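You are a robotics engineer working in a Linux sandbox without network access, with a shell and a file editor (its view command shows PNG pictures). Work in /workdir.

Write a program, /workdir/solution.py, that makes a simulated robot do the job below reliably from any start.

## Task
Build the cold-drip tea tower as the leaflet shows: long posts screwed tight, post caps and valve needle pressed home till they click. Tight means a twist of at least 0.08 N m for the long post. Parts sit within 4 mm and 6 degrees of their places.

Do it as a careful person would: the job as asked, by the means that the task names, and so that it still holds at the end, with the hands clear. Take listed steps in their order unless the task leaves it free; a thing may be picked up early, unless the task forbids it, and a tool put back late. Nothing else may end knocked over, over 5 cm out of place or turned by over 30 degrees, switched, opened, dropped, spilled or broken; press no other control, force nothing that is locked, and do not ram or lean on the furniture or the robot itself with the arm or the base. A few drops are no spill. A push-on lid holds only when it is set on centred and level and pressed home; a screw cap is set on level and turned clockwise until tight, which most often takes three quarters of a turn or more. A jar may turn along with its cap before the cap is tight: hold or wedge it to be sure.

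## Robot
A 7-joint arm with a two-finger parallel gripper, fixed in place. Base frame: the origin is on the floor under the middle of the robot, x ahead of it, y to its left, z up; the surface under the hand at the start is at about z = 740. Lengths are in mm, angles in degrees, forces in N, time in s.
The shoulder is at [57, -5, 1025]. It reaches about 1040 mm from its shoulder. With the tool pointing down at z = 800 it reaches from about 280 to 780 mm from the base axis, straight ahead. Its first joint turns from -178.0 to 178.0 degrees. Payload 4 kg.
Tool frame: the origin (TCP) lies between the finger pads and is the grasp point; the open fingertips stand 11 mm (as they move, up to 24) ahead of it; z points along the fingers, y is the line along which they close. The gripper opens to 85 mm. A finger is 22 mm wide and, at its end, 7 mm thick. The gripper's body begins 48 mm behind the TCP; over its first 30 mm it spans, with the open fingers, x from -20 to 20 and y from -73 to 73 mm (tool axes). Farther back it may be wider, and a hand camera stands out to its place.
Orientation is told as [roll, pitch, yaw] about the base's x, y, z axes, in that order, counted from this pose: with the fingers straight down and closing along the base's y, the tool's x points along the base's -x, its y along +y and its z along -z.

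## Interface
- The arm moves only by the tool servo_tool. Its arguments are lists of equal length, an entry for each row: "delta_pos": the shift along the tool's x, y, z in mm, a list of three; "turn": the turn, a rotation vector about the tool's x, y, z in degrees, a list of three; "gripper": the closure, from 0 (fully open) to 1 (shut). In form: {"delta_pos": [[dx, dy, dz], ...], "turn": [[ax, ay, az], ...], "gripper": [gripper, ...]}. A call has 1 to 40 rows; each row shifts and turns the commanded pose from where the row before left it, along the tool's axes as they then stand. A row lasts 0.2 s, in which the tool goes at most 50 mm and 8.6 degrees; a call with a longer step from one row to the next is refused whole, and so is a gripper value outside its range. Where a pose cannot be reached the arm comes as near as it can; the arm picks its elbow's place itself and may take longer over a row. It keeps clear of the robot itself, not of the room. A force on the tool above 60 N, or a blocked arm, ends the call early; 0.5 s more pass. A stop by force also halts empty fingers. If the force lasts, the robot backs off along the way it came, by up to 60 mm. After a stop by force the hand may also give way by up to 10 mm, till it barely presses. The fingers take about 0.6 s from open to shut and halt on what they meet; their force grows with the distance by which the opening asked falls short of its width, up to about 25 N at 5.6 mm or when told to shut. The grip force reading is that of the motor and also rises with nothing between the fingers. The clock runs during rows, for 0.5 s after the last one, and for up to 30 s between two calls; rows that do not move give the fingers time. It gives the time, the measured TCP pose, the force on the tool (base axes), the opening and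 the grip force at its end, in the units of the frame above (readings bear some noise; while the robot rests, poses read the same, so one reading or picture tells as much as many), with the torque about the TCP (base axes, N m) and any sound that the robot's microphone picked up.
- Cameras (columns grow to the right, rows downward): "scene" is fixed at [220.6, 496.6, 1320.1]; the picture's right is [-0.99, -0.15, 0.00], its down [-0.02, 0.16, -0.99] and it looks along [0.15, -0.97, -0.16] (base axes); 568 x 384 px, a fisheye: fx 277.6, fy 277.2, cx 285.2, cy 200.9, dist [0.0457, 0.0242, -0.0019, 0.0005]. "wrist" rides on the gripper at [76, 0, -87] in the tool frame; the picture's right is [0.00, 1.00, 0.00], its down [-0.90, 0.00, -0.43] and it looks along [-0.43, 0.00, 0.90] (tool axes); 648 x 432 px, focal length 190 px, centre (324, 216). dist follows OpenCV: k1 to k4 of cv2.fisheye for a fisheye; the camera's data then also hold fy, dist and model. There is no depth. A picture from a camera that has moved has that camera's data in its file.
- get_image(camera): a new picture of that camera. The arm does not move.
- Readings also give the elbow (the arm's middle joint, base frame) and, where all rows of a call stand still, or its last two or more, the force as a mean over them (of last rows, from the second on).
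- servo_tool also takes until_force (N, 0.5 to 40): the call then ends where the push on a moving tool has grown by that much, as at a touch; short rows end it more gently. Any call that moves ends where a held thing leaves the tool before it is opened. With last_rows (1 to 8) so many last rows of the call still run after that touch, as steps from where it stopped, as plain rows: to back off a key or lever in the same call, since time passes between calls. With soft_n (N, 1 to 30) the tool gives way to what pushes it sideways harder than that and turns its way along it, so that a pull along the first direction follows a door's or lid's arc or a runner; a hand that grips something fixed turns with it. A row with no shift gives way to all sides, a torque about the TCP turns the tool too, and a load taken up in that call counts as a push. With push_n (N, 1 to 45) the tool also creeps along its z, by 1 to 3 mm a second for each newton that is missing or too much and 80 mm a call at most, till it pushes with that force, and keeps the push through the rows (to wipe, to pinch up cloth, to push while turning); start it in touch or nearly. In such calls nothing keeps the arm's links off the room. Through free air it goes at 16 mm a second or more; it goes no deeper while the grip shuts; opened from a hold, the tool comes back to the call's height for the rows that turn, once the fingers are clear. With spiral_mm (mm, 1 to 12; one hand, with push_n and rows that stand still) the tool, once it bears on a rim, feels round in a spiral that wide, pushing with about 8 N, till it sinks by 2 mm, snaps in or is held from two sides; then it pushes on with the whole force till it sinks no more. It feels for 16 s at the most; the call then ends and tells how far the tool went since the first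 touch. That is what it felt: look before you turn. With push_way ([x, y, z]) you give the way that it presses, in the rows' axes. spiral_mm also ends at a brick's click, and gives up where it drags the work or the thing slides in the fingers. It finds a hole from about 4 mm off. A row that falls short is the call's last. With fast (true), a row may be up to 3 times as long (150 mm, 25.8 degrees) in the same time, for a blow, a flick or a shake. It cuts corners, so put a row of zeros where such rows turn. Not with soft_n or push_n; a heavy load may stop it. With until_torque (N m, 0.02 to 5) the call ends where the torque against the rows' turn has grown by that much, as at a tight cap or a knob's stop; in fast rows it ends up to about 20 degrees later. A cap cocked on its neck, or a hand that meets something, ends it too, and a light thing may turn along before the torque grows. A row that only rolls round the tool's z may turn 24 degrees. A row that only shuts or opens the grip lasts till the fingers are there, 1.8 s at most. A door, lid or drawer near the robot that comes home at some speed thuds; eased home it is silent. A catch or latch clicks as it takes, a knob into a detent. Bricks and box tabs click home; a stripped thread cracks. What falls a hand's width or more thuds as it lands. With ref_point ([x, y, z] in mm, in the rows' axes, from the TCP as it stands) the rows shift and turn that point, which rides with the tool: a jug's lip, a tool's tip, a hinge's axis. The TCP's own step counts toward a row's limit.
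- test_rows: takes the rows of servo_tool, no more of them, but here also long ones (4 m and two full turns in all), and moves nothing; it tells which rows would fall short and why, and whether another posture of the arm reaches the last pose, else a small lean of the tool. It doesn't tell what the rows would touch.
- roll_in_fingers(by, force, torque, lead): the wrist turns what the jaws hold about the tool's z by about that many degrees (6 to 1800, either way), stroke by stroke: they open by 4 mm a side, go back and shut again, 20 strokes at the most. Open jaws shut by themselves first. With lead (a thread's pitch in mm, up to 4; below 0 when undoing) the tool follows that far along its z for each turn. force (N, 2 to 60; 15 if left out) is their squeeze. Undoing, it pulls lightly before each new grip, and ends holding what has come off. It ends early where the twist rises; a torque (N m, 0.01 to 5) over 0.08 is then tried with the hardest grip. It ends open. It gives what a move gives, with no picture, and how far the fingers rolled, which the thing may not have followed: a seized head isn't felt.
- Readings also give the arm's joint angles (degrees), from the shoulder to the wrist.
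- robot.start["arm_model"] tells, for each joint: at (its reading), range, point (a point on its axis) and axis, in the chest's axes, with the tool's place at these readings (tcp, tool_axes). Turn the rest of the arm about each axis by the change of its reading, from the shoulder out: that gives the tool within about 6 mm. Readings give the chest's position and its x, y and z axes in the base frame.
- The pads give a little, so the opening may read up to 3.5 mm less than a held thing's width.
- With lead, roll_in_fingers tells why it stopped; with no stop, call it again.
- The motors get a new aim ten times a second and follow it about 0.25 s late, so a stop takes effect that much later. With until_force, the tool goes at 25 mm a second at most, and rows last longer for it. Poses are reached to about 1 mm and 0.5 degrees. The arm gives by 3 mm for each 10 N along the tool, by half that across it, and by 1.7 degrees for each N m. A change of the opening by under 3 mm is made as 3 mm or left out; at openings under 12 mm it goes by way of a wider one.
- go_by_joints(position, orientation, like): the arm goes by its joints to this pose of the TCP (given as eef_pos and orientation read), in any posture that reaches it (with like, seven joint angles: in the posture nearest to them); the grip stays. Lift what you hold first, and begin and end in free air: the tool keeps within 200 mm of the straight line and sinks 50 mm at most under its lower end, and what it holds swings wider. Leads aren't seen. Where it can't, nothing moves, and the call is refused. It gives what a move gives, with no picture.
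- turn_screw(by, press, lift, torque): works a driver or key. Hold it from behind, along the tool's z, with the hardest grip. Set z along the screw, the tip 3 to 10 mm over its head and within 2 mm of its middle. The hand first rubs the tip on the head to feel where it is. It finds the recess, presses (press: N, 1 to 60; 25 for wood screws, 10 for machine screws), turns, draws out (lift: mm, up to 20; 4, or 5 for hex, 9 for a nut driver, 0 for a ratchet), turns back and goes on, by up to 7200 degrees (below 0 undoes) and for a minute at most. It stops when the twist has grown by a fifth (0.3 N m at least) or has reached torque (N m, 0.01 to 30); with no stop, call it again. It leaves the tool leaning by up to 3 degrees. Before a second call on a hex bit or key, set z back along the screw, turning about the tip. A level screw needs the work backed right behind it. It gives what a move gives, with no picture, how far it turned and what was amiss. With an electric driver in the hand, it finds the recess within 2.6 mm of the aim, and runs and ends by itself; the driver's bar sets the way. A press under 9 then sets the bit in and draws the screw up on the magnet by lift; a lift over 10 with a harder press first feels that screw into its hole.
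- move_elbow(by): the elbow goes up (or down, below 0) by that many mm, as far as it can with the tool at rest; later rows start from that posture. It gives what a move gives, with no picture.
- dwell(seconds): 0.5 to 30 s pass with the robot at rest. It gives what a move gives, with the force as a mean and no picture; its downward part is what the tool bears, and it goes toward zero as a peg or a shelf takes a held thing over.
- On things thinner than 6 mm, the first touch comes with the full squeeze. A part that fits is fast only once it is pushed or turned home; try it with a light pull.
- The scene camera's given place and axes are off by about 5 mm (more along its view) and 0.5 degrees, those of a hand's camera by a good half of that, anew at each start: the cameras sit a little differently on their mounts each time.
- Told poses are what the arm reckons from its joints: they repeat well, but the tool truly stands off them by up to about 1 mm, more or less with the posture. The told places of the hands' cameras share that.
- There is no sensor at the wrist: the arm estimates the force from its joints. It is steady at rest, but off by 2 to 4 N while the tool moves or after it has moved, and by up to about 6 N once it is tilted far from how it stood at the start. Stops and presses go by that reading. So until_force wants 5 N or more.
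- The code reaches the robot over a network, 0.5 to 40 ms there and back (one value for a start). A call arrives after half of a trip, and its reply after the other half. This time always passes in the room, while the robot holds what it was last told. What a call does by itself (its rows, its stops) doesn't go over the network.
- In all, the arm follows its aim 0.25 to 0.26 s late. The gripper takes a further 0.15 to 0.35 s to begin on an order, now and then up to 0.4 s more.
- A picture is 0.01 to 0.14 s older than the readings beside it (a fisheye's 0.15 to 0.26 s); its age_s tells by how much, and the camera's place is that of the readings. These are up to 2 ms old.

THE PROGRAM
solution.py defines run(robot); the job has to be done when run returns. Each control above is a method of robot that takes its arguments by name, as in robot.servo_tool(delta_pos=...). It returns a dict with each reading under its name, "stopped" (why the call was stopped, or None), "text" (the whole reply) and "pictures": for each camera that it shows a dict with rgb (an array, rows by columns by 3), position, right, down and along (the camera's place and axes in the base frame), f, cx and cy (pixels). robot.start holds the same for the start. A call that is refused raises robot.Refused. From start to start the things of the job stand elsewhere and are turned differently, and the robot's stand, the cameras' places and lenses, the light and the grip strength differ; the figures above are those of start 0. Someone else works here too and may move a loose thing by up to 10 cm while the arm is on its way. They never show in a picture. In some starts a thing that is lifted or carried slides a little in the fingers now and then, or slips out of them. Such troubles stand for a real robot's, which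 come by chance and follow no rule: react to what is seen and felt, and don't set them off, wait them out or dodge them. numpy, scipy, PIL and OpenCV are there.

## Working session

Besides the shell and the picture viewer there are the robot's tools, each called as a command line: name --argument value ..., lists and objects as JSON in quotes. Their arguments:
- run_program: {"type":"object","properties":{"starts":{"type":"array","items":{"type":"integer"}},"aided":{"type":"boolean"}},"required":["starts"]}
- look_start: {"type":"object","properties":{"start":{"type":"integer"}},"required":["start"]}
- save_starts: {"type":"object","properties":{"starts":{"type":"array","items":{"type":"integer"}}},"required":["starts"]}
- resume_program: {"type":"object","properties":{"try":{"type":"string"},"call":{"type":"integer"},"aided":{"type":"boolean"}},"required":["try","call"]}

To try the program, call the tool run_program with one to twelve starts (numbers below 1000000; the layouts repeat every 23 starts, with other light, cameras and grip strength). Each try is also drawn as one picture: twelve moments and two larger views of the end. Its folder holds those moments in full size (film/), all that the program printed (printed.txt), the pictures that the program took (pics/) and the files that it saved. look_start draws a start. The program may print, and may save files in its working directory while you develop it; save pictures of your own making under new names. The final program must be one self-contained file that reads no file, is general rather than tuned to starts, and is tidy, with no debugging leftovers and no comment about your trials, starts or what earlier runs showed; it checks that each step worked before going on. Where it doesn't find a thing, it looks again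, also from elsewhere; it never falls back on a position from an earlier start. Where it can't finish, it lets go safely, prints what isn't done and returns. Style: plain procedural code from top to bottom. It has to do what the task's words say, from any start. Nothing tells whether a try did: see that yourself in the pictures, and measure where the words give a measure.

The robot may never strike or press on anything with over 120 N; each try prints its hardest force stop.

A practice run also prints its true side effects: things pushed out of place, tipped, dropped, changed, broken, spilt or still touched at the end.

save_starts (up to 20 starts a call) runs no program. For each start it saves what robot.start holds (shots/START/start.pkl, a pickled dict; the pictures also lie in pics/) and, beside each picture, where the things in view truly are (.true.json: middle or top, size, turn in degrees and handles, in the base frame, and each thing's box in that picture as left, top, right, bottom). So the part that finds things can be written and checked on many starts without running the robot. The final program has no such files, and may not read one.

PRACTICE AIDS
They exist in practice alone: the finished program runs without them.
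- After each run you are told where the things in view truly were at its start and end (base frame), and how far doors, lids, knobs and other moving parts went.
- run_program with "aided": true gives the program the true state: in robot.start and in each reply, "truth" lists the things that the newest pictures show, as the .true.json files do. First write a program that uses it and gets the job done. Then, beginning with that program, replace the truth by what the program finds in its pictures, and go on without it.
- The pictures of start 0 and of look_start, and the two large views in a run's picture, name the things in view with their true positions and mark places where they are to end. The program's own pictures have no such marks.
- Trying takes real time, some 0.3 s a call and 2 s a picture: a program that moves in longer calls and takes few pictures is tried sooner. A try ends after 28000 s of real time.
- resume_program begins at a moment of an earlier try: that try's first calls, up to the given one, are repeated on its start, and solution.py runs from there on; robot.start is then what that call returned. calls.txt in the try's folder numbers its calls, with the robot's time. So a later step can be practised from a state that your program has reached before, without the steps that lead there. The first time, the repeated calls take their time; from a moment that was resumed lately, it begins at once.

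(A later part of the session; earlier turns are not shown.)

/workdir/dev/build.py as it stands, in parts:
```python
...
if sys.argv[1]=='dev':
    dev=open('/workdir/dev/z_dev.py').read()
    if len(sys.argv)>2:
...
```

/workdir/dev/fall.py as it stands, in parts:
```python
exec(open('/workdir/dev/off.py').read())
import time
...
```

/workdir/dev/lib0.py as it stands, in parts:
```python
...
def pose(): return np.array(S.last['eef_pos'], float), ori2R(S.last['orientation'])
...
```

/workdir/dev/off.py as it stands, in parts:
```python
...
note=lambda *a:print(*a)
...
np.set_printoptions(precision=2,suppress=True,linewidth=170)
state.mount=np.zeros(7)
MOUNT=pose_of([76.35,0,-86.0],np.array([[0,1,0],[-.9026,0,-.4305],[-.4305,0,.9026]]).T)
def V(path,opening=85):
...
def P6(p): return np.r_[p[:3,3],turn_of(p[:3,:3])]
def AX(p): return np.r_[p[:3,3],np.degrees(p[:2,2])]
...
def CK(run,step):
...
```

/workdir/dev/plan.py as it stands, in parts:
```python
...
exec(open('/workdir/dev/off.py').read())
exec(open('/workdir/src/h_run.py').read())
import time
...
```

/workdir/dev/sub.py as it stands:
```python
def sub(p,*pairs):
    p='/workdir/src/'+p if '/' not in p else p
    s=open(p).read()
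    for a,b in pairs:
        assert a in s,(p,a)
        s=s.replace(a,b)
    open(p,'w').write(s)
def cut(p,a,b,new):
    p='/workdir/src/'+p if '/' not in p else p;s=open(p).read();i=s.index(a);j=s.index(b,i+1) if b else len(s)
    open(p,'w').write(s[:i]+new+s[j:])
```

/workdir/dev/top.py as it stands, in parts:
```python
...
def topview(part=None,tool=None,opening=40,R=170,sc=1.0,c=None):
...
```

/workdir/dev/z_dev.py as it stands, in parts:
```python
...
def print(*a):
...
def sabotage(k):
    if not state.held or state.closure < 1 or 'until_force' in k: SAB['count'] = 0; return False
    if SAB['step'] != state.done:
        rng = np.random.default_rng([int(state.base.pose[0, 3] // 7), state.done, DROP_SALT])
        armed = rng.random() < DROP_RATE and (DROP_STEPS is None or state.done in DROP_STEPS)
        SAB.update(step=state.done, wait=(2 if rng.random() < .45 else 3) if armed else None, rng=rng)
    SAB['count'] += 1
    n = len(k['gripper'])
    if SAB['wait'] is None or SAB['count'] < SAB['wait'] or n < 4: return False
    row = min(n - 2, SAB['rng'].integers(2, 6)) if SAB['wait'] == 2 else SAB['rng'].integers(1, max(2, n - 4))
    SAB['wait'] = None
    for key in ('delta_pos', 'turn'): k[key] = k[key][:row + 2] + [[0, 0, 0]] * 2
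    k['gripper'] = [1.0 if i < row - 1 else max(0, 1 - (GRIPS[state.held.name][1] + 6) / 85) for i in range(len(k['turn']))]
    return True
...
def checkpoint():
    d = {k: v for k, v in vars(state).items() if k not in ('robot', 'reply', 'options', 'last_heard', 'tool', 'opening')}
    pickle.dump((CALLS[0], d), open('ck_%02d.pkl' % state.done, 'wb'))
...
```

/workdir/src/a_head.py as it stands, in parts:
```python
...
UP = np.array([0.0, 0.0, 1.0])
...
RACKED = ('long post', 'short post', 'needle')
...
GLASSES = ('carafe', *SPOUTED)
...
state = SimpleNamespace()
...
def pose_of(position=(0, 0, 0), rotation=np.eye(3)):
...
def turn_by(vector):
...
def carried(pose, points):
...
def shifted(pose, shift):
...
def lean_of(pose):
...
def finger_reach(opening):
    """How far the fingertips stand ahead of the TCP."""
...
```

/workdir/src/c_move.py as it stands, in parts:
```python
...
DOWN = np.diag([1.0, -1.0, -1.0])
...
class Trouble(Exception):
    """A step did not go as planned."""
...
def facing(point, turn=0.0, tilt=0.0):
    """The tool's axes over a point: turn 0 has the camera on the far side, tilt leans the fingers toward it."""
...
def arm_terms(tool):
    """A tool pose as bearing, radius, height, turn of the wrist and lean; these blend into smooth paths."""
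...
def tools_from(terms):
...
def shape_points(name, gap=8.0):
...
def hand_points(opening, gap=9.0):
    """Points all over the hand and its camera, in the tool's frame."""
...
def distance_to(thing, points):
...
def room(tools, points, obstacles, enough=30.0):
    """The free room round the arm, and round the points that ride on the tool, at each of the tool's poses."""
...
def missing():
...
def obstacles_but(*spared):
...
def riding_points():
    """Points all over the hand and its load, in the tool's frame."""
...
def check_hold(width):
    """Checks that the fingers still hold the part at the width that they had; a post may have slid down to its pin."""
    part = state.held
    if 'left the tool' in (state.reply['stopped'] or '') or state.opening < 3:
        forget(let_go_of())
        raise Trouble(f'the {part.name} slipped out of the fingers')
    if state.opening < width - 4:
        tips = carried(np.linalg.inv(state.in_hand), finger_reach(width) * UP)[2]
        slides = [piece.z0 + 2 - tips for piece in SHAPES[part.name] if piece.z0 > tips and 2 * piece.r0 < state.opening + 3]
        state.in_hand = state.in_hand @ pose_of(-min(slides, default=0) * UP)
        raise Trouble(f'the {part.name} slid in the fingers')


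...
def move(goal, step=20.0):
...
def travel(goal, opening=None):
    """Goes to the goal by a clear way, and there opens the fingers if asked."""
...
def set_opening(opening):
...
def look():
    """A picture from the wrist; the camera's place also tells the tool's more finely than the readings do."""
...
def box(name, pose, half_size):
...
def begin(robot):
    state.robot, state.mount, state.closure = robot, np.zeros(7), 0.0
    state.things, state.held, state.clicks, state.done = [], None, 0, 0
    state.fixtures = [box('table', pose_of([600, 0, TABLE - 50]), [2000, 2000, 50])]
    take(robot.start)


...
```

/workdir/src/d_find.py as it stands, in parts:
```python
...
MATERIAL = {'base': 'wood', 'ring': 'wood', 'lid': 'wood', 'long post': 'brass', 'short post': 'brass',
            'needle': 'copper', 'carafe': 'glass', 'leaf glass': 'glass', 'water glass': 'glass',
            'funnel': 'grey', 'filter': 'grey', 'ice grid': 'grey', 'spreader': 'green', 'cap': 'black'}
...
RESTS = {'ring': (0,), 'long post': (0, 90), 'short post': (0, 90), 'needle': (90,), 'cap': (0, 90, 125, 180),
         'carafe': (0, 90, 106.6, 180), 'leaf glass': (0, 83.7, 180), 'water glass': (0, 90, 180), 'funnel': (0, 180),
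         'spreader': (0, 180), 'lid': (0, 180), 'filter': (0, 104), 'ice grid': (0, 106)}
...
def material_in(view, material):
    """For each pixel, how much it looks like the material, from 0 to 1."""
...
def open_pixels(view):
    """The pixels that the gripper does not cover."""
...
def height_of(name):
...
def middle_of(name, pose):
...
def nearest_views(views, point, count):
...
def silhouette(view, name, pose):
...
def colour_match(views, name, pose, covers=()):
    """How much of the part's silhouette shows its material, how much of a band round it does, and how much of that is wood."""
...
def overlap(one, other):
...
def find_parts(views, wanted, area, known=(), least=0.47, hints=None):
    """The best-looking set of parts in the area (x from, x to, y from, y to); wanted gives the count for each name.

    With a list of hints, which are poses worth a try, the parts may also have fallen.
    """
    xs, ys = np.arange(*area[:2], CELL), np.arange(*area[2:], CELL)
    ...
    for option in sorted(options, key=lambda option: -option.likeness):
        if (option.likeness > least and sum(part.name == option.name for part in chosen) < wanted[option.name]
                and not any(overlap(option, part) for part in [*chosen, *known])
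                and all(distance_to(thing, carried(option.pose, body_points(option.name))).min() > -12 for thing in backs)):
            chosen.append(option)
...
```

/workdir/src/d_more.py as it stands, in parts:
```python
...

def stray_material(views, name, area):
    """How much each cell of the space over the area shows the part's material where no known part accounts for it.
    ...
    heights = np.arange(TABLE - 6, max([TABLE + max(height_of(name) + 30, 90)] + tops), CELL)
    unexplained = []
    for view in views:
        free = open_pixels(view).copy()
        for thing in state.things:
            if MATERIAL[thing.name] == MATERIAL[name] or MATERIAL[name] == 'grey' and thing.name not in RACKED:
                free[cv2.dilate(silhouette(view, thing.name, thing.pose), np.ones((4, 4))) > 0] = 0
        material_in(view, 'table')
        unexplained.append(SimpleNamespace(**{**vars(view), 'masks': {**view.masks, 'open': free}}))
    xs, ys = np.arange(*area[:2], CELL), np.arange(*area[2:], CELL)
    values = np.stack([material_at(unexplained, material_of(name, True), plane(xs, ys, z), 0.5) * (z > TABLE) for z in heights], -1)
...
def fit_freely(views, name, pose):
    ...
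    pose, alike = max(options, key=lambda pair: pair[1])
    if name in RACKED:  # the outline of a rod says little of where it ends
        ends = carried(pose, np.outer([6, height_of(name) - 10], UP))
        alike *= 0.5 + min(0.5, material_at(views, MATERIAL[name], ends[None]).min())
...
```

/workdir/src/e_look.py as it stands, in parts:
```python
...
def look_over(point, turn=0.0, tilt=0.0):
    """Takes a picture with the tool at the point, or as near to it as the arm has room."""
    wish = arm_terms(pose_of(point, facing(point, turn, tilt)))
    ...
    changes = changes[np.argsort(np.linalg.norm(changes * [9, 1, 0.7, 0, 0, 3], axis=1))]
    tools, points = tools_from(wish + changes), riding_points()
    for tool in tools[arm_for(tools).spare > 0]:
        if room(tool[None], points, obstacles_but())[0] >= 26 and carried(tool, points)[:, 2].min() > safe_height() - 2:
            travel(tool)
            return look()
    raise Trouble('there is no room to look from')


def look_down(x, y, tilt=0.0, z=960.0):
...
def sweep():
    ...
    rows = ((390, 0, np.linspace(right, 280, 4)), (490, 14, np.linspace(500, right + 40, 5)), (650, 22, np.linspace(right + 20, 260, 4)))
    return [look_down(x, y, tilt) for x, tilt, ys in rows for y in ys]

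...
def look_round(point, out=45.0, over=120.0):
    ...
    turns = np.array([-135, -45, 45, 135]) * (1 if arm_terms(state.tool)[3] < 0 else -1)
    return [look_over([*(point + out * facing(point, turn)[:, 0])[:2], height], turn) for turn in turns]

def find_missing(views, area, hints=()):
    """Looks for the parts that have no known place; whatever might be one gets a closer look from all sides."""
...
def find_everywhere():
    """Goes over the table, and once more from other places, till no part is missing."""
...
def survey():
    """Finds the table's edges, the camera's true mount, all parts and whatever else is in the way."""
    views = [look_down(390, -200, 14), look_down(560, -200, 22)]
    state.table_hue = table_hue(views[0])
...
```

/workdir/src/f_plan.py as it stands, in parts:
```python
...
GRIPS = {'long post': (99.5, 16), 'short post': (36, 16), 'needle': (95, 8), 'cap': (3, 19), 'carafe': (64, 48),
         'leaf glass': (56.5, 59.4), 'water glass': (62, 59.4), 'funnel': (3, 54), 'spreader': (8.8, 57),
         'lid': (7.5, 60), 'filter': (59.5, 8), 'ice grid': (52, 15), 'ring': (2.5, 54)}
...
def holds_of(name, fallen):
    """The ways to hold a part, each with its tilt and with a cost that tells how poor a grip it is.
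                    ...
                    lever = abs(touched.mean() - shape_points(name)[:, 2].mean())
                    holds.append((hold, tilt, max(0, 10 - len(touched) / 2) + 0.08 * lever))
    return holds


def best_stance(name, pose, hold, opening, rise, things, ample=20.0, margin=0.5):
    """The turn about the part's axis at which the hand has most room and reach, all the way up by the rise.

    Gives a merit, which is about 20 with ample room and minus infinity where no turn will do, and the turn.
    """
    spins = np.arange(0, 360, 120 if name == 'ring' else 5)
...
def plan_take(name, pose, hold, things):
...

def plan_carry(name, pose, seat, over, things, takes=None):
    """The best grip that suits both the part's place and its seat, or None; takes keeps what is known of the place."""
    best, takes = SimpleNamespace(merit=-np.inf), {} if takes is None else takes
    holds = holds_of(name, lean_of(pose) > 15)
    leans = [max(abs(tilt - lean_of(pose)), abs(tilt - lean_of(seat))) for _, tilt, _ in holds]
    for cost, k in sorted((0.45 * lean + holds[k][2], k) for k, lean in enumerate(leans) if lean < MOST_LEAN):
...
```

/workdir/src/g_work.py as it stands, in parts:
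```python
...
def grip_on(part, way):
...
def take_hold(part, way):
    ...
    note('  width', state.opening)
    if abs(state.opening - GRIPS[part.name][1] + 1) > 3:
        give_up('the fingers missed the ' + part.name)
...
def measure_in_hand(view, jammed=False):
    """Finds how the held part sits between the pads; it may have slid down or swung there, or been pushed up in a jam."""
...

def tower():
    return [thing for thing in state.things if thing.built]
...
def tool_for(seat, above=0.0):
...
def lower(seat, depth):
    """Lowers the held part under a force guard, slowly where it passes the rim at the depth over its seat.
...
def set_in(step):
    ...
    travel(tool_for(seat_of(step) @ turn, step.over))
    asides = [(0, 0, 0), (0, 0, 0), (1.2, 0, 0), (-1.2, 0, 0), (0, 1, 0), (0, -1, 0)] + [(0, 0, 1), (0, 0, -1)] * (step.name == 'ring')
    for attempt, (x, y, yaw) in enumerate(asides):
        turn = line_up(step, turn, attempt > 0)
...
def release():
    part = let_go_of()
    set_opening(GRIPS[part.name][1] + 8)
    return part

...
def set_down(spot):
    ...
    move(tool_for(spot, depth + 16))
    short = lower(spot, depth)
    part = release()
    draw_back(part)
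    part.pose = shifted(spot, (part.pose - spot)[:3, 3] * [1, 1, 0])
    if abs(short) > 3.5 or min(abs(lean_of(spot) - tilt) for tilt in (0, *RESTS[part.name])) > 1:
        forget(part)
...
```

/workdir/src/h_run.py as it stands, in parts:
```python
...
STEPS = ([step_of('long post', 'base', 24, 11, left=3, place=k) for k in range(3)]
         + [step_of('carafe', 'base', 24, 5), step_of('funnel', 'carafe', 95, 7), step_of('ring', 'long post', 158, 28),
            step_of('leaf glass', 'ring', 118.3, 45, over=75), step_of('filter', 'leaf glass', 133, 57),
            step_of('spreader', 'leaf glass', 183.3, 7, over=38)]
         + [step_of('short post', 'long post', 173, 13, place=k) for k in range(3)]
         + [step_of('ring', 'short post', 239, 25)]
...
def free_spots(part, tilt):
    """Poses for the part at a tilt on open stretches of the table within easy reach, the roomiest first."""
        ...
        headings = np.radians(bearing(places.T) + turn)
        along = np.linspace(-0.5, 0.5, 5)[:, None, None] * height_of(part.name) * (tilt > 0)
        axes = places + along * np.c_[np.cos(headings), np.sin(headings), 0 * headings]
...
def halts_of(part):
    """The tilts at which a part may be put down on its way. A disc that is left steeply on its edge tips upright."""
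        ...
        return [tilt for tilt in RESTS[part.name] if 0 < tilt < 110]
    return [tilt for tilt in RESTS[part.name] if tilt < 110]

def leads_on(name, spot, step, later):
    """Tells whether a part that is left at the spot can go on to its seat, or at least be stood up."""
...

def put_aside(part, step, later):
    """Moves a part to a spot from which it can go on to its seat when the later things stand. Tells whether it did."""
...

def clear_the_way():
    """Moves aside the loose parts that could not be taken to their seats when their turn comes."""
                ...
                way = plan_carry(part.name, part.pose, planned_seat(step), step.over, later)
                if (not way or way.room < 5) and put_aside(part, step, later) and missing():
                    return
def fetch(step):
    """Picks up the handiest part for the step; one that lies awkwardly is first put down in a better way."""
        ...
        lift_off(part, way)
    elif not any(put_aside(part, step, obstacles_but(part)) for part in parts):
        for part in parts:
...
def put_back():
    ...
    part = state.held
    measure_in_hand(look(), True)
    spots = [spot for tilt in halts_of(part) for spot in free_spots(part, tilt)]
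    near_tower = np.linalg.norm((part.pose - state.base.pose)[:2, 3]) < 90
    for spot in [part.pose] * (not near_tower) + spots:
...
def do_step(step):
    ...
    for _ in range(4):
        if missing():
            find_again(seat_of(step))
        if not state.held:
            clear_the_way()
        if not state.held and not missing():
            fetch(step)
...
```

View /workdir/v/a.png

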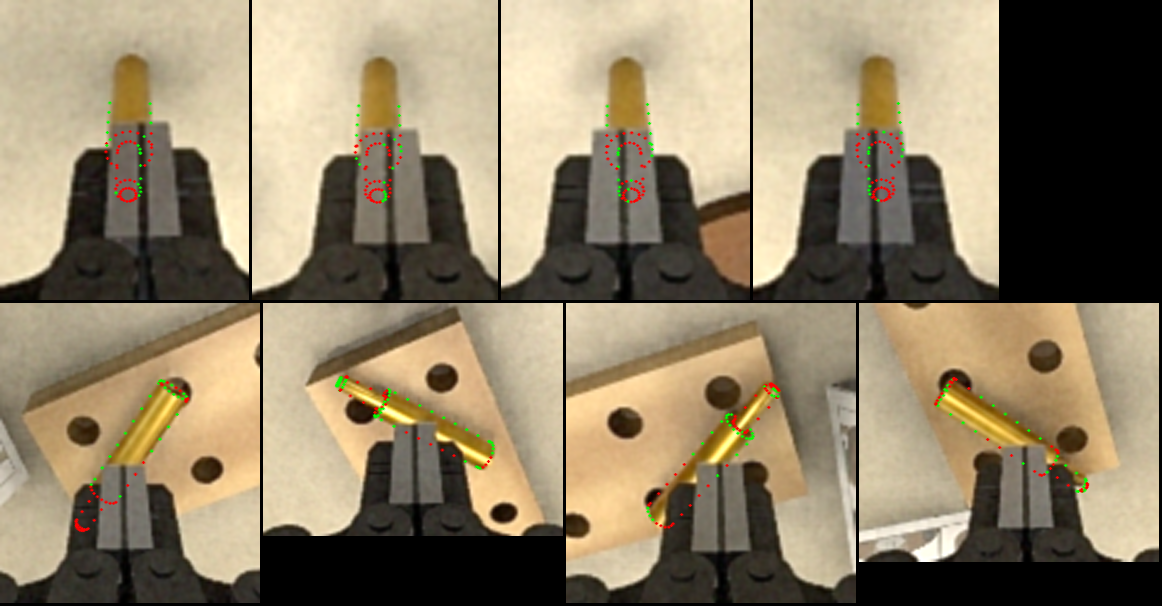

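```bash
cd /workdir && cat > dev/q2.py <<'E'
exec(open('dev/sub.py').read())
sub('e_look.py',
('''    """Takes a picture with the tool at the point, or as near to it as the arm has room."""''','''    """A picture with the tool at the point, or as near to it as the arm has room; None where it has none."""'''),
("    tools, points = tools_from(wish + changes), riding_points()\n","    tools, points = tools_from(wish + changes), np.r_[riding_points(), hand_points(85, 14.0)]\n"),
('''            travel(tool)
            return look()
    raise Trouble('there is no room to look from')
''','''            travel(tool, 85 if not state.held and state.opening < 80 else None)
            return look()
    return None


def taken(views):
    views = [view for view in views if view]
    if not views:
        raise Trouble('there is no room to look from')
    return views
'''),
("    return [look_down(x, y, tilt) for x, tilt, ys in rows for y in ys]","    return taken(look_down(x, y, tilt) for x, tilt, ys in rows for y in ys)"),
("    return [look_over([*(point + out * facing(point, turn)[:, 0])[:2], height], turn) for turn in turns]","    return taken(look_over([*(point + out * facing(point, turn)[:, 0])[:2], height], turn) for turn in turns)"),
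("    views = [look_down(390, -200, 14), look_down(560, -200, 22)]","    views = taken([look_down(390, -200, 14), look_down(560, -200, 22)])"),
('''    if missing():
        find_missing(views, state.area)
        find_everywhere()
''','''    if missing():
        find_missing(views, state.area)
        find_everywhere()
    state.first_views = [without_parts(view, state.things) for view in views]
'''),
)
sub('c_move.py',
('''        state.in_hand = state.in_hand @ pose_of(-min(slides, default=0) * UP)
        raise Trouble(f'the {part.name} slid in the fingers')
''','''        state.in_hand = state.in_hand @ pose_of(-min(slides, default=0) * UP)
        note('NOTE slid to', state.opening)
'''),
("    state.fixtures = [box('table'","    state.first_views = []\n    state.fixtures = [box('table'"))
sub('d_more.py',
('''    unexplained = []
    for view in views:
        free = open_pixels(view).copy()
        for thing in state.things:
            if MATERIAL[thing.name] == MATERIAL[name] or MATERIAL[name] == 'grey' and thing.name not in RACKED:
                free[cv2.dilate(silhouette(view, thing.name, thing.pose), np.ones((4, 4))) > 0] = 0
        material_in(view, 'table')
        unexplained.append(SimpleNamespace(**{**vars(view), 'masks': {**view.masks, 'open': free}}))
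''','''    alike = [thing for thing in state.things if MATERIAL[thing.name] == MATERIAL[name] or MATERIAL[name] == 'grey' and thing.name not in RACKED]
    unexplained = [without_parts(view, alike) for view in views]
'''),
('''def stray_material(views, name, area):''','''def without_parts(view, parts):
    """The view with the parts' pixels shut out."""
    free = open_pixels(view).copy()
    for part in parts:
        free[cv2.dilate(silhouette(view, part.name, part.pose), np.ones((4, 4))) > 0] = 0
    material_in(view, 'table')
    return SimpleNamespace(**{**vars(view), 'masks': {**view.masks, 'open': free}})


def stray_material(views, name, area):'''),
('''    if name in RACKED:  # the outline of a rod says little of where it ends
''','''    if name not in GLASSES:  # what showed this colour from the beginning is something else
        alike *= np.interp(colour_match(nearest_views(state.first_views, middle_of(name, pose), 4), name, pose)[0], [0.35, 0.65], [1, 0.4])
    if name in RACKED:  # the outline of a rod says little of where it ends
'''))
sub('d_find.py',
('''        if (option.likeness > least and sum(part.name == option.name for part in chosen) < wanted[option.name]
                and not any(overlap(option, part) for part in [*chosen, *known])
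''','''        hinted = any(abs(option.pose - hint)[:3, 3].max() < 7 and option.pose[:3, 2] @ hint[:3, 2] > 0.98 for hint in hints or ())
        if (option.likeness > least and sum(part.name == option.name for part in chosen) < wanted[option.name]
                and not any(overlap(option, part) for part in [*chosen, *known] if not (hinted and part.built))
'''))
sub('f_plan.py',
('''                    holds.append((hold, tilt, max(0, 10 - len(touched) / 2) + 0.08 * lever))
    return holds
''','''                    holds.append((hold, tilt, max(0, 10 - len(touched) / 2) + 0.08 * lever))
    return holds


def rough_holds():
    """A cap is about as high as wide, so it can be shifted in any grip round its middle."""
    return [(pose_of((finger_reach(19) - past) * UP, turn_by([0, 0, aslant]) @ DOWN @ turn_by([0, tilt, 0])) @ pose_of(-10 * UP), tilt, 12 - past)
            for tilt in range(60, 166, 15) for aslant in range(0, 360, 20) if aslant % 180 for past in (7, 4)]
'''),
('''def plan_carry(name, pose, seat, over, things, takes=None):''','''def plan_carry(name, pose, seat, over, things, takes=None):'''),
("    holds = holds_of(name, lean_of(pose) > 15)\n","    holds = holds_of(name, lean_of(pose) > 15) + (rough_holds() if name == 'cap' and lean_of(seat) > 15 else [])\n"),
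("def rough_holds():","@cache\ndef rough_holds():"),
("    if abs(state.opening - GRIPS[part.name][1] + 1) > 3:","    if not -4 < state.opening - GRIPS[part.name][1] < (6 if part.name == 'cap' else 2):") if False else ("@cache\ndef rough_holds():","@cache\ndef rough_holds():"))
sub('g_work.py',
("    if abs(state.opening - GRIPS[part.name][1] + 1) > 3:","    if not -4 < state.opening - GRIPS[part.name][1] < (6 if part.name == 'cap' else 2):"),
('''    short = lower(spot, depth)
    part = release()
''','''    for x, y, _ in ASIDES[1:6] if depth > 3 else ASIDES[:1]:
        move(tool_for(spot, depth + 16), 5.0)
        short = lower(shifted(spot, [x, y, 0]), depth)
        if short < 12:
            break
    part = release()
'''),
("    measure_in_hand(look(), True)\n    move(tool_for(spot, depth + 16))\n","    measure_in_hand(look(), True)\n"),
("    if abs(short) > 3.5 or min(abs(lean_of(spot) - tilt) for tilt in (0, *RESTS[part.name])) > 1:","    if abs(short) > 3.5 or part.name == 'cap' or min(abs(lean_of(spot) - tilt) for tilt in (0, *RESTS[part.name])) > 1:"),
('''    asides = [(0, 0, 0), (0, 0, 0), (1.2, 0, 0), (-1.2, 0, 0), (0, 1, 0), (0, -1, 0)] + [(0, 0, 1), (0, 0, -1)] * (step.name == 'ring')
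    for attempt, (x, y, yaw) in enumerate(asides):''','''    for attempt, (x, y, yaw) in enumerate(ASIDES[:8 if step.name == 'ring' else 6]):'''),
('''def tower():''','''# The aims that are tried in turn, as shifts along and across the fingers and as turns.
ASIDES = [(0, 0, 0), (0, 0, 0), (1.2, 0, 0), (-1.2, 0, 0), (0, 1, 0), (0, -1, 0), (0, 0, 1), (0, 0, -1)]


def tower():'''),
("    set_opening(GRIPS[part.name][1] + 8)\n    return part","    set_opening(max(GRIPS[part.name][1] + 8, state.opening + 6))\n    return part"))
sub('h_run.py',("    return [tilt for tilt in RESTS[part.name] if tilt < 110]","    return [tilt for tilt in RESTS[part.name] if tilt < 130]"))
sub('dev/z_dev.py',("('robot', 'reply', 'options', 'last_heard', 'tool', 'opening')","('robot', 'reply', 'options', 'last_heard', 'tool', 'opening', 'first_views')"),
("(2 if rng.random() < .45 else 3)","(2 if rng.random() < .92 else 3)"))
sub('dev/off.py',("state.mount=np.zeros(7)\n","state.mount=np.zeros(7);state.first_views=[]\n"))
E
python dev/q2.py; cat > dev/q.py <<'E'
exec(open('/workdir/dev/off.py').read())
import time
CK('034_start74',15);state.opening=85
part=[t for t in state.things if t.name=='cap' and not t.built][0]
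def lift_off(p,way): print('way',way.merit,way.opening,arm_terms(grip_on(p,way)),P6(way.hold))
def set_down(s): print('spot',AX(s))
t=time.time();print(put_aside(part,STEPS[15],obstacles_but(part)),time.time()-t)
E
python dev/q.py
```

```text
False 54.661498069763184
```

```bash
cd /workdir && cat > dev/q.py <<'E'
exec(open('/workdir/dev/off.py').read())
exec(open('/workdir/dev/top.py').read())
import time
CK('034_start74',15);state.opening=85
part=[t for t in state.things if t.name=='cap' and not t.built][0]
things=obstacles_but(part);t=time.time();n=0
for hold,tilt,cost in holds_of('cap',True)+rough_holds():
    w=plan_take('cap',part.pose,hold,things);w0=plan_take('cap',part.pose,hold,state.fixtures[:1]);n+=w0.merit>-np.inf
    if w.merit>-np.inf: print(tilt,hold[:3,2],cost,w.merit,w0.merit,arm_terms(grip_on(part,w)))
print(n,time.time()-t)
cv2.imwrite('v/a.png',topview(part,R=200,sc=1.6))
E
python dev/q.py
```

```text
120 [0.43 0.75 0.5 ] 8 0.9157598035611203 16.82243966320239 [ -13.03  464.46  769.74 -119.63   16.35   -6.4 ]
86 12.236513137817383
```

View /workdir/v/a.png

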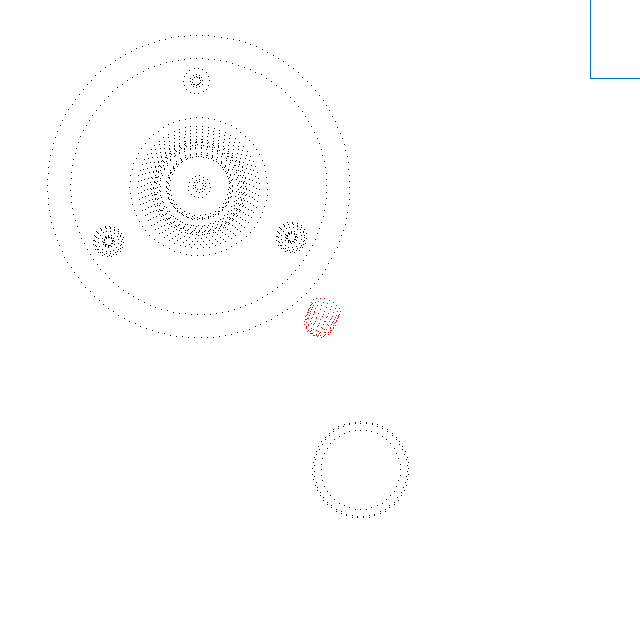

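```bash
cd /workdir && cat > dev/q2.py <<'E'
exec(open('dev/sub.py').read())
cut('f_plan.py','@cache\ndef rough_holds():','def best_stance(','''def rough_holds(pose):
    """A cap is about as high as wide, so it can be shifted in any grip round its middle."""
    middle = middle_of('cap', pose)
    tools = [pose_of(middle, facing(middle, turn, tilt)) @ pose_of([aside, 0, 7 - 0.15 * abs(tilt) - finger_reach(19)])
             for turn in range(-135, 136, 15) for tilt, aside in ((0, 0), (0, 4), (0, -4), (15, 0), (-15, 0), (30, 0), (-30, 0))]
    holds = [np.linalg.inv(tool) @ pose for tool in tools]
    return [(hold, 180 - lean_of(hold), 6) for hold in holds]


''')
sub('f_plan.py',("(rough_holds() if name == 'cap' and lean_of(seat) > 15 else [])","(rough_holds(pose) if name == 'cap' and abs(lean_of(seat) - lean_of(pose)) < 12 < lean_of(pose) else [])"))
cut('h_run.py','def put_aside(part, step, later):','def clear_the_way():','''def put_aside(part, tilts, suits=lambda spot: True):
    """Moves a part to an open spot that suits, at one of the tilts. Tells whether it did."""
    takes, options = {}, []
    for spot in (spot for tilt in tilts for spot in free_spots(part, tilt)):
        way = plan_carry(part.name, part.pose, spot, 20, obstacles_but(part), takes)
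        if way and suits(spot):
            options.append((way, spot))
            if way.merit > 6 or len(options) > 4:
                break
    if options:
        way, spot = max(options, key=lambda option: option[0].merit)
        note('ASIDE', part.name, AX(part.pose), AX(spot), lean_of(spot))
        lift_off(part, way)
        set_down(spot)
    return bool(options)


def put_ready(part, step, later):
    """Moves a part to where it can go on to its seat when the later things stand. Tells whether it did."""
    return put_aside(part, halts_of(part), lambda spot: leads_on(part.name, spot, step, later))


def bring_into_open(part):
    return put_aside(part, [min(RESTS[part.name], key=lambda tilt: abs(tilt - lean_of(part.pose)))])


def make_room_round(part):
    """Moves away the nearest loose neighbour of a part. Tells whether it did."""
    points = carried(part.pose, shape_points(part.name))
    loose = [thing for thing in state.things if not thing.built and thing is not part and distance_to(thing, points).min() < 70]
    return any(bring_into_open(thing) for thing in sorted(loose, key=lambda thing: distance_to(thing, points).min()))


''')
sub('h_run.py',("and put_aside(part, step, later) and missing():","and put_ready(part, step, later) and missing():"),
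("    elif not any(put_aside(part, step, obstacles_but(part)) for part in parts):","    elif not any(put_ready(part, step, obstacles_but(part)) or bring_into_open(part) or make_room_round(part) for part in parts):"),
("    return [tilt for tilt in RESTS[part.name] if tilt < 130]","    return [tilt for tilt in RESTS[part.name] if tilt < 110]"),
("* height_of(part.name) * (tilt > 0)","* height_of(part.name) * np.sin(np.radians(tilt))"))
E
python dev/q2.py; cat > dev/q.py <<'E'
exec(open('/workdir/dev/off.py').read())
import time
CK('034_start74',15);state.opening=85
part=[t for t in state.things if t.name=='cap' and not t.built][0]
def lift_off(p,way): print('way',way.merit,way.opening,arm_terms(grip_on(p,way)),P6(way.hold))
def set_down(s): part.pose=s
for k in range(3):
    t=time.time();fetch(STEPS[15]);print(time.time()-t)
E
python dev/q.py
```

```text
ASIDE cap [ 523.51 -102.85  755.94  -43.05   18.71] [523.94 158.72 755.94 -44.41 -15.19] 125.00000000000001
way -5.65522830715037 37 [ -13.5   461.14  769.11 -118.82   26.29  -14.46] [ -5.29  -7.95  18.26 -73.95 -16.95 -80.7 ]
8.872866153717041
ASIDE cap [523.94 158.72 755.94 -44.41 -15.19] [506.2  194.97 749.5  -57.     5.78] 89.99999999999999
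way 3.8107885227919507 37 [ 18.89 480.38 772.81   0.     0.   -11.  ] [   6.56   -0.     18.46   98.04    0.   -150.96]
11.502862930297852
way -24.654252407251647 37 [ 24.99 467.02 769.03 149.22 -12.28 -20.62] [-13.08  -0.    27.21 150.96   0.    98.04]
0.7890427112579346
```

```bash
cd /workdir && DROP="0.3,2,None" python dev/build.py dev
```

```text
(no output)
```

run_program --starts '[79,81,82,84]' --aided true

```text
start 79: the program ran to its end; ended at 1727 s after 876 calls; force stops 0; side effects: none; picture: runs/035_start79/film.png
truly, at the start (base frame, mm): tower base middle [614.0, 30.0, 757.0], turned -90.0 degrees; short post middle [537.0, 400.0, 791.0], turned 98.0 degrees; short post middle [586.0, 408.0, 791.0], turned 98.0 degrees; short post middle [636.0, 415.0, 791.0], turned 98.0 degrees; shelf ring middle [512.0, 245.0, 747.0], turned 114.0 degrees; shelf ring middle [726.0, 235.0, 747.0], turned 175.0 degrees; glass carafe middle [863.0, -92.0, 779.0], turned 36.0 degrees; carafe funnel middle [578.0, -461.0, 748.0], turned -51.0 degrees; short leaf glass middle [466.0, -312.0, 776.0], turned -179.0 degrees; tall water glass middle [835.0, -258.0, 787.0], turned 2.0 degrees; stemmed leaf filter middle [621.0, -134.0, 777.0], turned 1.0 degrees; drip spreader middle [559.0, -275.0, 748.0], turned 95.0 degrees; ice grid middle [492.0, -442.0, 773.0], turned 75.0 degrees; wooden lid middle [458.0, -160.0, 748.0], turned 146.0 degrees; long post middle [530.0, 448.0, 827.0], turned 98.0 degrees; post cap middle [781.0, 4.0, 750.0], turned 64.0 degrees
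truly, at the end (base frame, mm): tower base middle [614.0, 30.0, 757.0], turned -90.0 degrees; short post middle [681.0, 30.0, 959.0], turned 68.0 degrees; short post middle [582.0, 87.0, 959.0], turned 98.0 degrees; shelf ring middle [614.0, 30.0, 906.0], turned 150.0 degrees; shelf ring middle [614.0, 29.0, 987.0], turned -90.0 degrees; glass carafe middle [615.0, 30.0, 803.0], turned 102.0 degrees; carafe funnel middle [615.0, 30.0, 843.0], turned -12.0 degrees; short leaf glass middle [615.0, 29.0, 894.0], turned -134.0 degrees; tall water glass middle [615.0, 29.0, 1003.0], turned 27.0 degrees; drip spreader middle [615.0, 30.0, 932.0], turned 130.0 degrees; ice grid middle [492.0, -442.0, 773.0], turned 75.0 degrees; wooden lid middle [458.0, -160.0, 748.0], turned 146.0 degrees; long post middle [581.0, -27.0, 845.0], turned 48.0 degrees; post cap middle [681.0, 30.0, 1005.0], turned 29.0 degrees; long post middle [581.0, 87.0, 845.0], turned 100.0 degrees; post cap middle [582.0, 87.0, 1005.0], turned -113.0 degrees
Trouble: the short post slipped out of the fingers
Trouble: the needle slipped out of the fingers
Trouble: the needle did not click
Trouble: the needle did not click
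Trouble: the needle is not where it was
Trouble: not found: needle
Stopped: not found: needle
Not done: needle, ice grid, lid
END done 17 cpu 150 time 1726.7

start 81: the program ran to its end; ended at 826 s after 328 calls; force stops 0; side effects: none; picture: runs/035_start81/film.png
truly, at the start (base frame, mm): tower base middle [514.0, -70.0, 757.0], turned -90.0 degrees; short post middle [441.0, 323.0, 791.0], turned 81.0 degrees; short post middle [491.0, 315.0, 791.0], turned 81.0 degrees; short post middle [540.0, 306.0, 791.0], turned 81.0 degrees; shelf ring middle [394.0, 166.0, 747.0], turned 109.0 degrees; shelf ring middle [591.0, 142.0, 747.0], turned 160.0 degrees; glass carafe middle [569.0, -255.0, 779.0], turned 171.0 degrees; carafe funnel middle [358.0, -2.0, 748.0], turned -83.0 degrees; short leaf glass middle [754.0, -162.0, 776.0], turned -2.0 degrees; tall water glass middle [590.0, -587.0, 787.0], turned 55.0 degrees; stemmed leaf filter middle [673.0, -128.0, 777.0], turned -32.0 degrees; drip spreader middle [810.0, -473.0, 748.0], turned -80.0 degrees; ice grid middle [416.0, -433.0, 773.0], turned -31.0 degrees; wooden lid middle [394.0, -245.0, 748.0], turned -35.0 degrees; long post middle [449.0, 370.0, 827.0], turned 81.0 degrees; post cap middle [472.0, -510.0, 750.0], turned 45.0 degrees
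truly, at the end (base frame, mm): tower base middle [514.0, -70.0, 757.0], turned -90.0 degrees; short post middle [441.0, 323.0, 791.0], turned 81.0 degrees; short post middle [491.0, 315.0, 791.0], turned 81.0 degrees; short post middle [540.0, 306.0, 791.0], turned 81.0 degrees; shelf ring middle [515.0, -69.0, 906.0], turned 30.0 degrees; shelf ring middle [591.0, 142.0, 747.0], turned 160.0 degrees; glass carafe middle [515.0, -70.0, 803.0], turned 135.0 degrees; short leaf glass middle [515.0, -69.0, 894.0], turned 2.0 degrees; tall water glass middle [590.0, -587.0, 787.0], turned 55.0 degrees; stemmed leaf filter middle [617.0, -116.0, 765.0], turned -68.0 degrees; drip spreader middle [810.0, -473.0, 748.0], turned -80.0 degrees; ice grid middle [416.0, -433.0, 773.0], turned -31.0 degrees; wooden lid middle [394.0, -245.0, 748.0], turned -35.0 degrees; long post middle [481.0, -13.0, 845.0], turned 71.0 degrees; post cap middle [472.0, -510.0, 750.0], turned 45.0 degrees; long post middle [481.0, -127.0, 845.0], turned 26.0 degrees
Trouble: the long post slipped out of the fingers
Trouble: the fingers missed the long post
Trouble: the filter slipped out of the fingers
Trouble: there is no clear way for the arm
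Trouble: there is no clear way for the arm
Trouble: there is no clear way for the arm
Trouble: there is no clear way for the arm
Trouble: there is no clear way for the arm
Trouble: there is no clear way for the arm
Trouble: there is no clear way for the arm
Stopped: there is no clear way for the arm
Not done: filter, spreader, short post, short post, short post, ring, cap, cap, cap, water glass, needle, ice grid, lid
Trouble: there is no clear way for the arm
END done 7 cpu 127 time 825.9

start 82: the program ran to its end; ended at 1811 s after 907 calls; force stops 0; side effects: none; picture: runs/035_start82/film.png
truly, at the start (base frame, mm): tower base middle [500.0, 126.0, 757.0], turned 177.0 degrees; short post middle [450.0, 499.0, 791.0], turned 94.0 degrees; short post middle [500.0, 503.0, 791.0], turned 94.0 degrees; short post middle [550.0, 507.0, 791.0], turned 94.0 degrees; shelf ring middle [367.0, 345.0, 747.0], turned -1.0 degrees; shelf ring middle [559.0, 325.0, 747.0], turned 176.0 degrees; glass carafe middle [497.0, -44.0, 779.0], turned 78.0 degrees; carafe funnel middle [595.0, -26.0, 748.0], turned -157.0 degrees; short leaf glass middle [382.0, -169.0, 776.0], turned -90.0 degrees; tall water glass middle [450.0, -381.0, 787.0], turned -128.0 degrees; stemmed leaf filter middle [291.0, -116.0, 777.0], turned 172.0 degrees; drip spreader middle [303.0, -278.0, 748.0], turned -128.0 degrees; ice grid middle [419.0, -268.0, 773.0], turned 101.0 degrees; wooden lid middle [296.0, -8.0, 748.0], turned -26.0 degrees; long post middle [446.0, 547.0, 827.0], turned 94.0 degrees; post cap middle [444.0, -147.0, 750.0], turned 22.0 degrees
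truly, at the end (base frame, mm): tower base middle [488.0, 115.0, 757.0], turned 159.0 degrees; short post middle [555.0, 123.0, 959.0], turned 60.0 degrees; short post middle [446.0, 168.0, 959.0], turned 50.0 degrees; shelf ring middle [492.0, 109.0, 995.0], turned 40.0 degrees; shelf ring middle [489.0, 115.0, 906.0], turned 159.0 degrees; glass carafe middle [489.0, 116.0, 803.0], turned 29.0 degrees; carafe funnel middle [490.0, 115.0, 843.0], turned -149.0 degrees; short leaf glass middle [490.0, 114.0, 894.0], turned -62.0 degrees; tall water glass middle [493.0, 105.0, 1011.0], turned 100.0 degrees; stemmed leaf filter middle [490.0, 113.0, 910.0], turned 82.0 degrees; drip spreader middle [490.0, 114.0, 932.0], turned -79.0 degrees; ice grid middle [419.0, -268.0, 773.0], turned 101.0 degrees; wooden lid middle [296.0, -8.0, 748.0], turned -26.0 degrees; long post middle [465.0, 54.0, 845.0], turned 118.0 degrees; long post middle [554.0, 125.0, 845.0], turned 80.0 degrees; long post middle [447.0, 167.0, 845.0], turned 50.0 degrees
Trouble: the long post slipped out of the fingers
Trouble: the long post slipped out of the fingers
Trouble: the hand has no room to set the long post down
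Trouble: the spreader slipped out of the fingers
Trouble: the short post slipped out of the fingers
Trouble: the ring slipped out of the fingers
Trouble: the cap slipped out of the fingers
Trouble: the water glass is not where it was
Trouble: the water glass does not sit in its seat
Trouble: the arm fell short of its goal
Trouble: not found: water glass
Stopped: not found: water glass
Not done: water glass, needle, ice grid, lid
END done 16 cpu 209 time 1811.2

start 84: the program ran to its end; ended at 1424 s after 703 calls; force stops 0; side effects: none; picture: runs/035_start84/film.png
truly, at the start (base frame, mm): tower base middle [514.0, -20.0, 757.0], turned -90.0 degrees; short post middle [548.0, 355.0, 791.0], turned 91.0 degrees; short post middle [598.0, 356.0, 791.0], turned 91.0 degrees; short post middle [648.0, 357.0, 791.0], turned 91.0 degrees; shelf ring middle [394.0, 196.0, 747.0], turned 110.0 degrees; shelf ring middle [604.0, 202.0, 747.0], turned 150.0 degrees; glass carafe middle [630.0, -193.0, 779.0], turned 30.0 degrees; carafe funnel middle [660.0, -47.0, 748.0], turned 1.0 degrees; short leaf glass middle [657.0, -305.0, 784.0], turned 86.0 degrees; tall water glass middle [376.0, -191.0, 787.0], turned 27.0 degrees; drip spreader middle [556.0, -404.0, 748.0], turned -59.0 degrees; ice grid middle [318.0, -444.0, 773.0], turned -148.0 degrees; wooden lid middle [334.0, -69.0, 748.0], turned 122.0 degrees; long post middle [547.0, 403.0, 827.0], turned 91.0 degrees; post cap middle [354.0, -323.0, 750.0], turned 160.0 degrees; long post middle [597.0, 404.0, 827.0], turned 91.0 degrees
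truly, at the end (base frame, mm): tower base middle [514.0, -20.0, 757.0], turned -90.0 degrees; short post middle [481.0, -77.0, 959.0], turned 51.0 degrees; shelf ring middle [514.0, -20.0, 987.0], turned 30.0 degrees; shelf ring middle [515.0, -20.0, 906.0], turned 149.0 degrees; glass carafe middle [515.0, -19.0, 803.0], turned -11.0 degrees; tall water glass middle [516.0, -19.0, 1003.0], turned 56.0 degrees; ice grid middle [516.0, -19.0, 1031.0], turned -88.0 degrees; wooden lid middle [516.0, -19.0, 1052.0], turned 16.0 degrees; long post middle [481.0, -77.0, 845.0], turned 41.0 degrees; post cap middle [481.0, -77.0, 1005.0], turned -160.0 degrees; post cap middle [482.0, 38.0, 1005.0], turned 24.0 degrees; long post middle [580.0, -20.0, 845.0], turned 139.0 degrees; post cap middle [581.0, -20.0, 1005.0], turned -137.0 degrees; copper valve needle middle [516.0, -19.0, 1019.0], turned 48.0 degrees
Trouble: the long post slipped out of the fingers
Trouble: the filter slipped out of the fingers
Trouble: the fingers missed the cap
Trouble: the cap slipped out of the fingers
Trouble: the water glass slipped out of the fingers
END done 20 cpu 116 time 1424.2
```

```bash
cd /workdir; python dev/L.py 035 | cut -c1-200 | awk '!s[substr($0,index($0,"]"))]++' | head -150
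```

```text
== 035_start79
   0 long post | [41] ASIDE carafe [863.22 -91.71 740. -0. 0. ] [ 736. -116. 740. 0. 0.] 0.0
   10 short post | [317] PRINT Trouble: the short post slipped out of the fingers
   10 short post | [334] guess short post [585. 407. 792.] 0 0.84
   10 short post | [334] found again [('short post', array([585., 407., 792.]), 0, -97, 0.73)]
   17 needle | [513] PRINT Trouble: the needle slipped out of the fingers
   17 needle | [589] guess needle [584. 644. 805.] 0 0.15
   17 needle | [630] guess needle [581. 317. 744.] 90 0.62
   17 needle | [630] found again [('needle', array([582., 316., 744.]), 90, 146, 0.69)]
   17 needle | [630] ASIDE needle [630.48 283.28 743.95 -47.55 31.97] [548.85 273.01 743.95 -31.91 -47.59] 90.0
   17 needle | [641] held [-0.22 0.13 -0.35 -0. -0.21 0. ] 0.61 free [-0.07 0.13 -1.84 0. 0.45 0. ] 0.67 SLID
   17 needle | [702] PRINT Trouble: the needle did not click
   17 needle | [712] held [-0.05 0.07 -0.02 0.03 -0.08 0. ] 0.53 free [ 0.03 0.01 5.45 -0.07 -0.09 -0. ] 0.66 SLID
   17 needle | [714] held [-0.09 0.13 -0.04 0. -0.11 -0. ] 0.59 free [-0.07 0.25 -0.44 0.05 -2.38 0. ] 0.75 SLID
   17 needle | [734] held [-0.04 0.06 -0.05 0.02 0.05 0. ] 0.65 free [-0.02 0.12 -2.66 0.04 -0.58 0. ] 0.74 SLID
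   17 needle | [759] gone ['needle', 'needle'] 0.16
   17 needle | [759] PRINT Trouble: the needle is not where it was
   17 needle | [835] guess needle [627. 637. 805.] 0 0.15
   17 needle | [843] guess needle [635. 481. 978.] 46 0.14
   17 needle | [875] PRINT Trouble: not found: needle
   17 needle | [875] PRINT Stopped: not found: needle
   17 needle | [875] PRINT Not done: needle, ice grid, lid
   17 needle | [876] PRINT END done 17 cpu 150 time 1726.7
== 035_start81
   1 long post | [73] PRINT Trouble: the long post slipped out of the fingers
   1 long post | [90] guess long post [516. 303. 821.] 51 0.73
   1 long post | [90] found again [('long post', array([516., 304., 821.]), 52, -121, 0.66)]
   2 long post | [123] PRINT Trouble: the fingers missed the long post
   2 long post | [140] guess long post [509. 281. 775.] 113 0.78
   2 long post | [140] found again [('long post', array([509., 281., 775.]), 113, -117, 0.77)]
   7 filter | [289] PRINT Trouble: the filter slipped out of the fingers
   7 filter | [306] guess filter [ 618. -115. 765.] 83 0.73
   7 filter | [306] found again [('filter', array([ 618., -115., 766.]), 82, 169, 0.75)]
   7 filter | [306] ASIDE filter [ 653.93 -121.86 760.68 -55.66 11.27] [ 748.89 -183.53 761.2 -54.03 -13.11] 104.0
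   7 filter | [316] PRINT Trouble: there is no clear way for the arm
   7 filter | [322] PRINT Stopped: there is no clear way for the arm
   7 filter | [322] PRINT Not done: filter, spreader, short post, short post, short post, ring, cap, cap, cap, water glass, needle, ice grid, lid
   7 filter | [328] PRINT END done 7 cpu 127 time 825.9
== 035_start82
   0 long post | [67] guess long post [495. 551. 828.] 0 0.71
   0 long post | [67] found again [('long post', array([496., 551., 827.]), 0, -44, 0.73)]
   1 long post | [129] guess long post [461. 583. 836.] 30 0.72
   1 long post | [129] found again [('long post', array([461., 583., 836.]), 30, 67, 0.7)]
   2 long post | [174] PRINT Trouble: the hand has no room to set the long post down
   2 long post | [203] guess long post [462. 585. 836.] 32 0.72
   2 long post | [203] found again [('long post', array([462., 585., 836.]), 32, 67, 0.72)]
   5 ring | [304] short 6.31 [0.21 0.14] [1.5, 0.3, -0.8] [-0.27, 0.22, 0.16]
   5 ring | [307] held [ 0.01 0.04 0.02 0.17 -0.01 0.12] 0.29 free [-0.05 0.09 5.54 -0.65 0.13 0.16] 0.92 SLID
   8 spreader | [378] PRINT Trouble: the spreader slipped out of the fingers
   8 spreader | [395] guess spreader [ 356. -258. 749.] 0 0.84
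   8 spreader | [395] found again [('spreader', array([ 356., -258., 749.]), 0, -84, 0.83)]
   11 short post | [490] guess short post [436. 405. 748.] 90 0.42
   11 short post | [490] found again [('short post', array([434., 407., 748.]), 90, 156, 0.7)]
   11 short post | [500] held [ 0.38 -0.02 0.2 0. 0. -0. ] 0.71 free [ 0.01 -0.01 1.23 0. 0. -0. ] 0.81 SLID
   11 short post | [507] held [ 0.15 -0.06 0.08 0. 0. -0. ] 0.61 free [ 0. -0.05 0.43 0. -0. -0. ] 0.67 SLID
   12 ring | [533] PRINT Trouble: the ring slipped out of the fingers
   12 ring | [550] guess ring [367. 343. 748.] 0 0.96
   12 ring | [550] found again [('ring', array([367., 344., 748.]), 0, -22, 0.92)]
   15 cap | [635] PRINT Trouble: the cap slipped out of the fingers
   15 cap | [652] guess cap [ 773. -194. 750.] 0 0.93
   15 cap | [652] found again [('cap', array([ 773., -194., 750.]), 0, 160, 0.83)]
   16 water glass | [683] gone ['water glass', 'water glass'] 0.21
   16 water glass | [683] PRINT Trouble: the water glass is not where it was
   16 water glass | [700] guess water glass [ 434. -402. 770.] 90 0.72
   16 water glass | [700] found again [('water glass', array([ 433., -401., 770.]), 90, 52, 0.75)]
   16 water glass | [725] held [-0.26 -0.47 0.1 0.06 0.1 -0. ] 0.35 free [-1.54 0.02 1.84 0.17 -3.61 -0. ] 0.51 SLID
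   16 water glass | [731] short 28.62 [ 0.45 -0.95] [0.0, -0.4, 0.5] [-0.27, -0.22, 0.11]
   16 water glass | [738] short 28.62 [-0.18 -0.9 ] [0.5, -1.0, 1.0] [-0.3, -0.07, 0.02]
   16 water glass | [745] short 28.9 [0.11 0.28] [2.7, -1.5, 1.1] [0.03, 0.06, -0.22]
   16 water glass | [758] seated [-0.12 0.35] 0.34 off seat [ 0.56 -1.83]
   16 water glass | [768] seated [ 0.1 -0.42] 0.33 off seat [ 0.83 -2.71]
   16 water glass | [768] PRINT Trouble: the water glass does not sit in its seat
   16 water glass | [784] guess water glass [ 497. 127. 1003.] 140 0.34
   16 water glass | [797] SOUND heard: pop
   16 water glass | [799] PRINT Trouble: the arm fell short of its goal
   16 water glass | [842] guess water glass [905. 460. 770.] 90 0.19
   16 water glass | [906] PRINT Trouble: not found: water glass
   16 water glass | [906] PRINT Stopped: not found: water glass
   16 water glass | [906] PRINT Not done: water glass, needle, ice grid, lid
   16 water glass | [907] PRINT END done 16 cpu 209 time 1811.2
== 035_start84
   1 long post | [91] guess long post [584. 365. 778.] 90 0.71
   1 long post | [91] found again [('long post', array([585., 364., 778.]), 90, -143, 0.66)]
   2 long post | [115] ASIDE short post [598.13 356.65 746. -0. -0. ] [374. 382. 740. 0. 0.] 0.0
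   2 long post | [128] held [ 0.02 -0.02 0.1 0.01 -0.06 -0. ] 0.59 free [-0.3 -0.01 -3.74 0.04 -1.72 -0. ] 0.72 SLID
   7 filter | [296] guess filter [ 437. -502. 777.] 0 0.9
   7 filter | [296] found again [('filter', array([ 438., -502., 777.]), 0, -69, 0.85)]
   13 cap | [442] PRINT Trouble: the fingers missed the cap
   13 cap | [459] guess cap [ 375. -389. 750.] 0 0.99
   13 cap | [459] found again [('cap', array([ 375., -389., 750.]), 0, -172, 0.95)]
   13 cap | [471] held [ 0.07 -0.35 0.03 0.01 0.02 -0. ] 0.61 free [-0.14 -0.38 0.65 0.02 -1.37 -0. ] 0.75 SLID
   14 cap | [515] guess cap [ 474. -289. 749.] 90 0.96
   14 cap | [515] found again [('cap', array([ 475., -289., 750.]), 90, 108, 0.78)]
   15 cap | [560] held [-0.4 -0.02 -0.29 -0. -0.01 -0. ] 0.42 free [-0.1 -0.4 -2.71 0. 1.7 0. ] 0.88 SLID
   16 water glass | [588] PRINT Trouble: the water glass slipped out of the fingers
   16 water glass | [605] guess water glass [ 377. -190. 787.] 0 0.93
   16 water glass | [605] found again [('water glass', array([ 377., -190., 787.]), 0, 132, 0.93)]
   19 lid | [703] PRINT END done 20 cpu 116 time 1424.2
```

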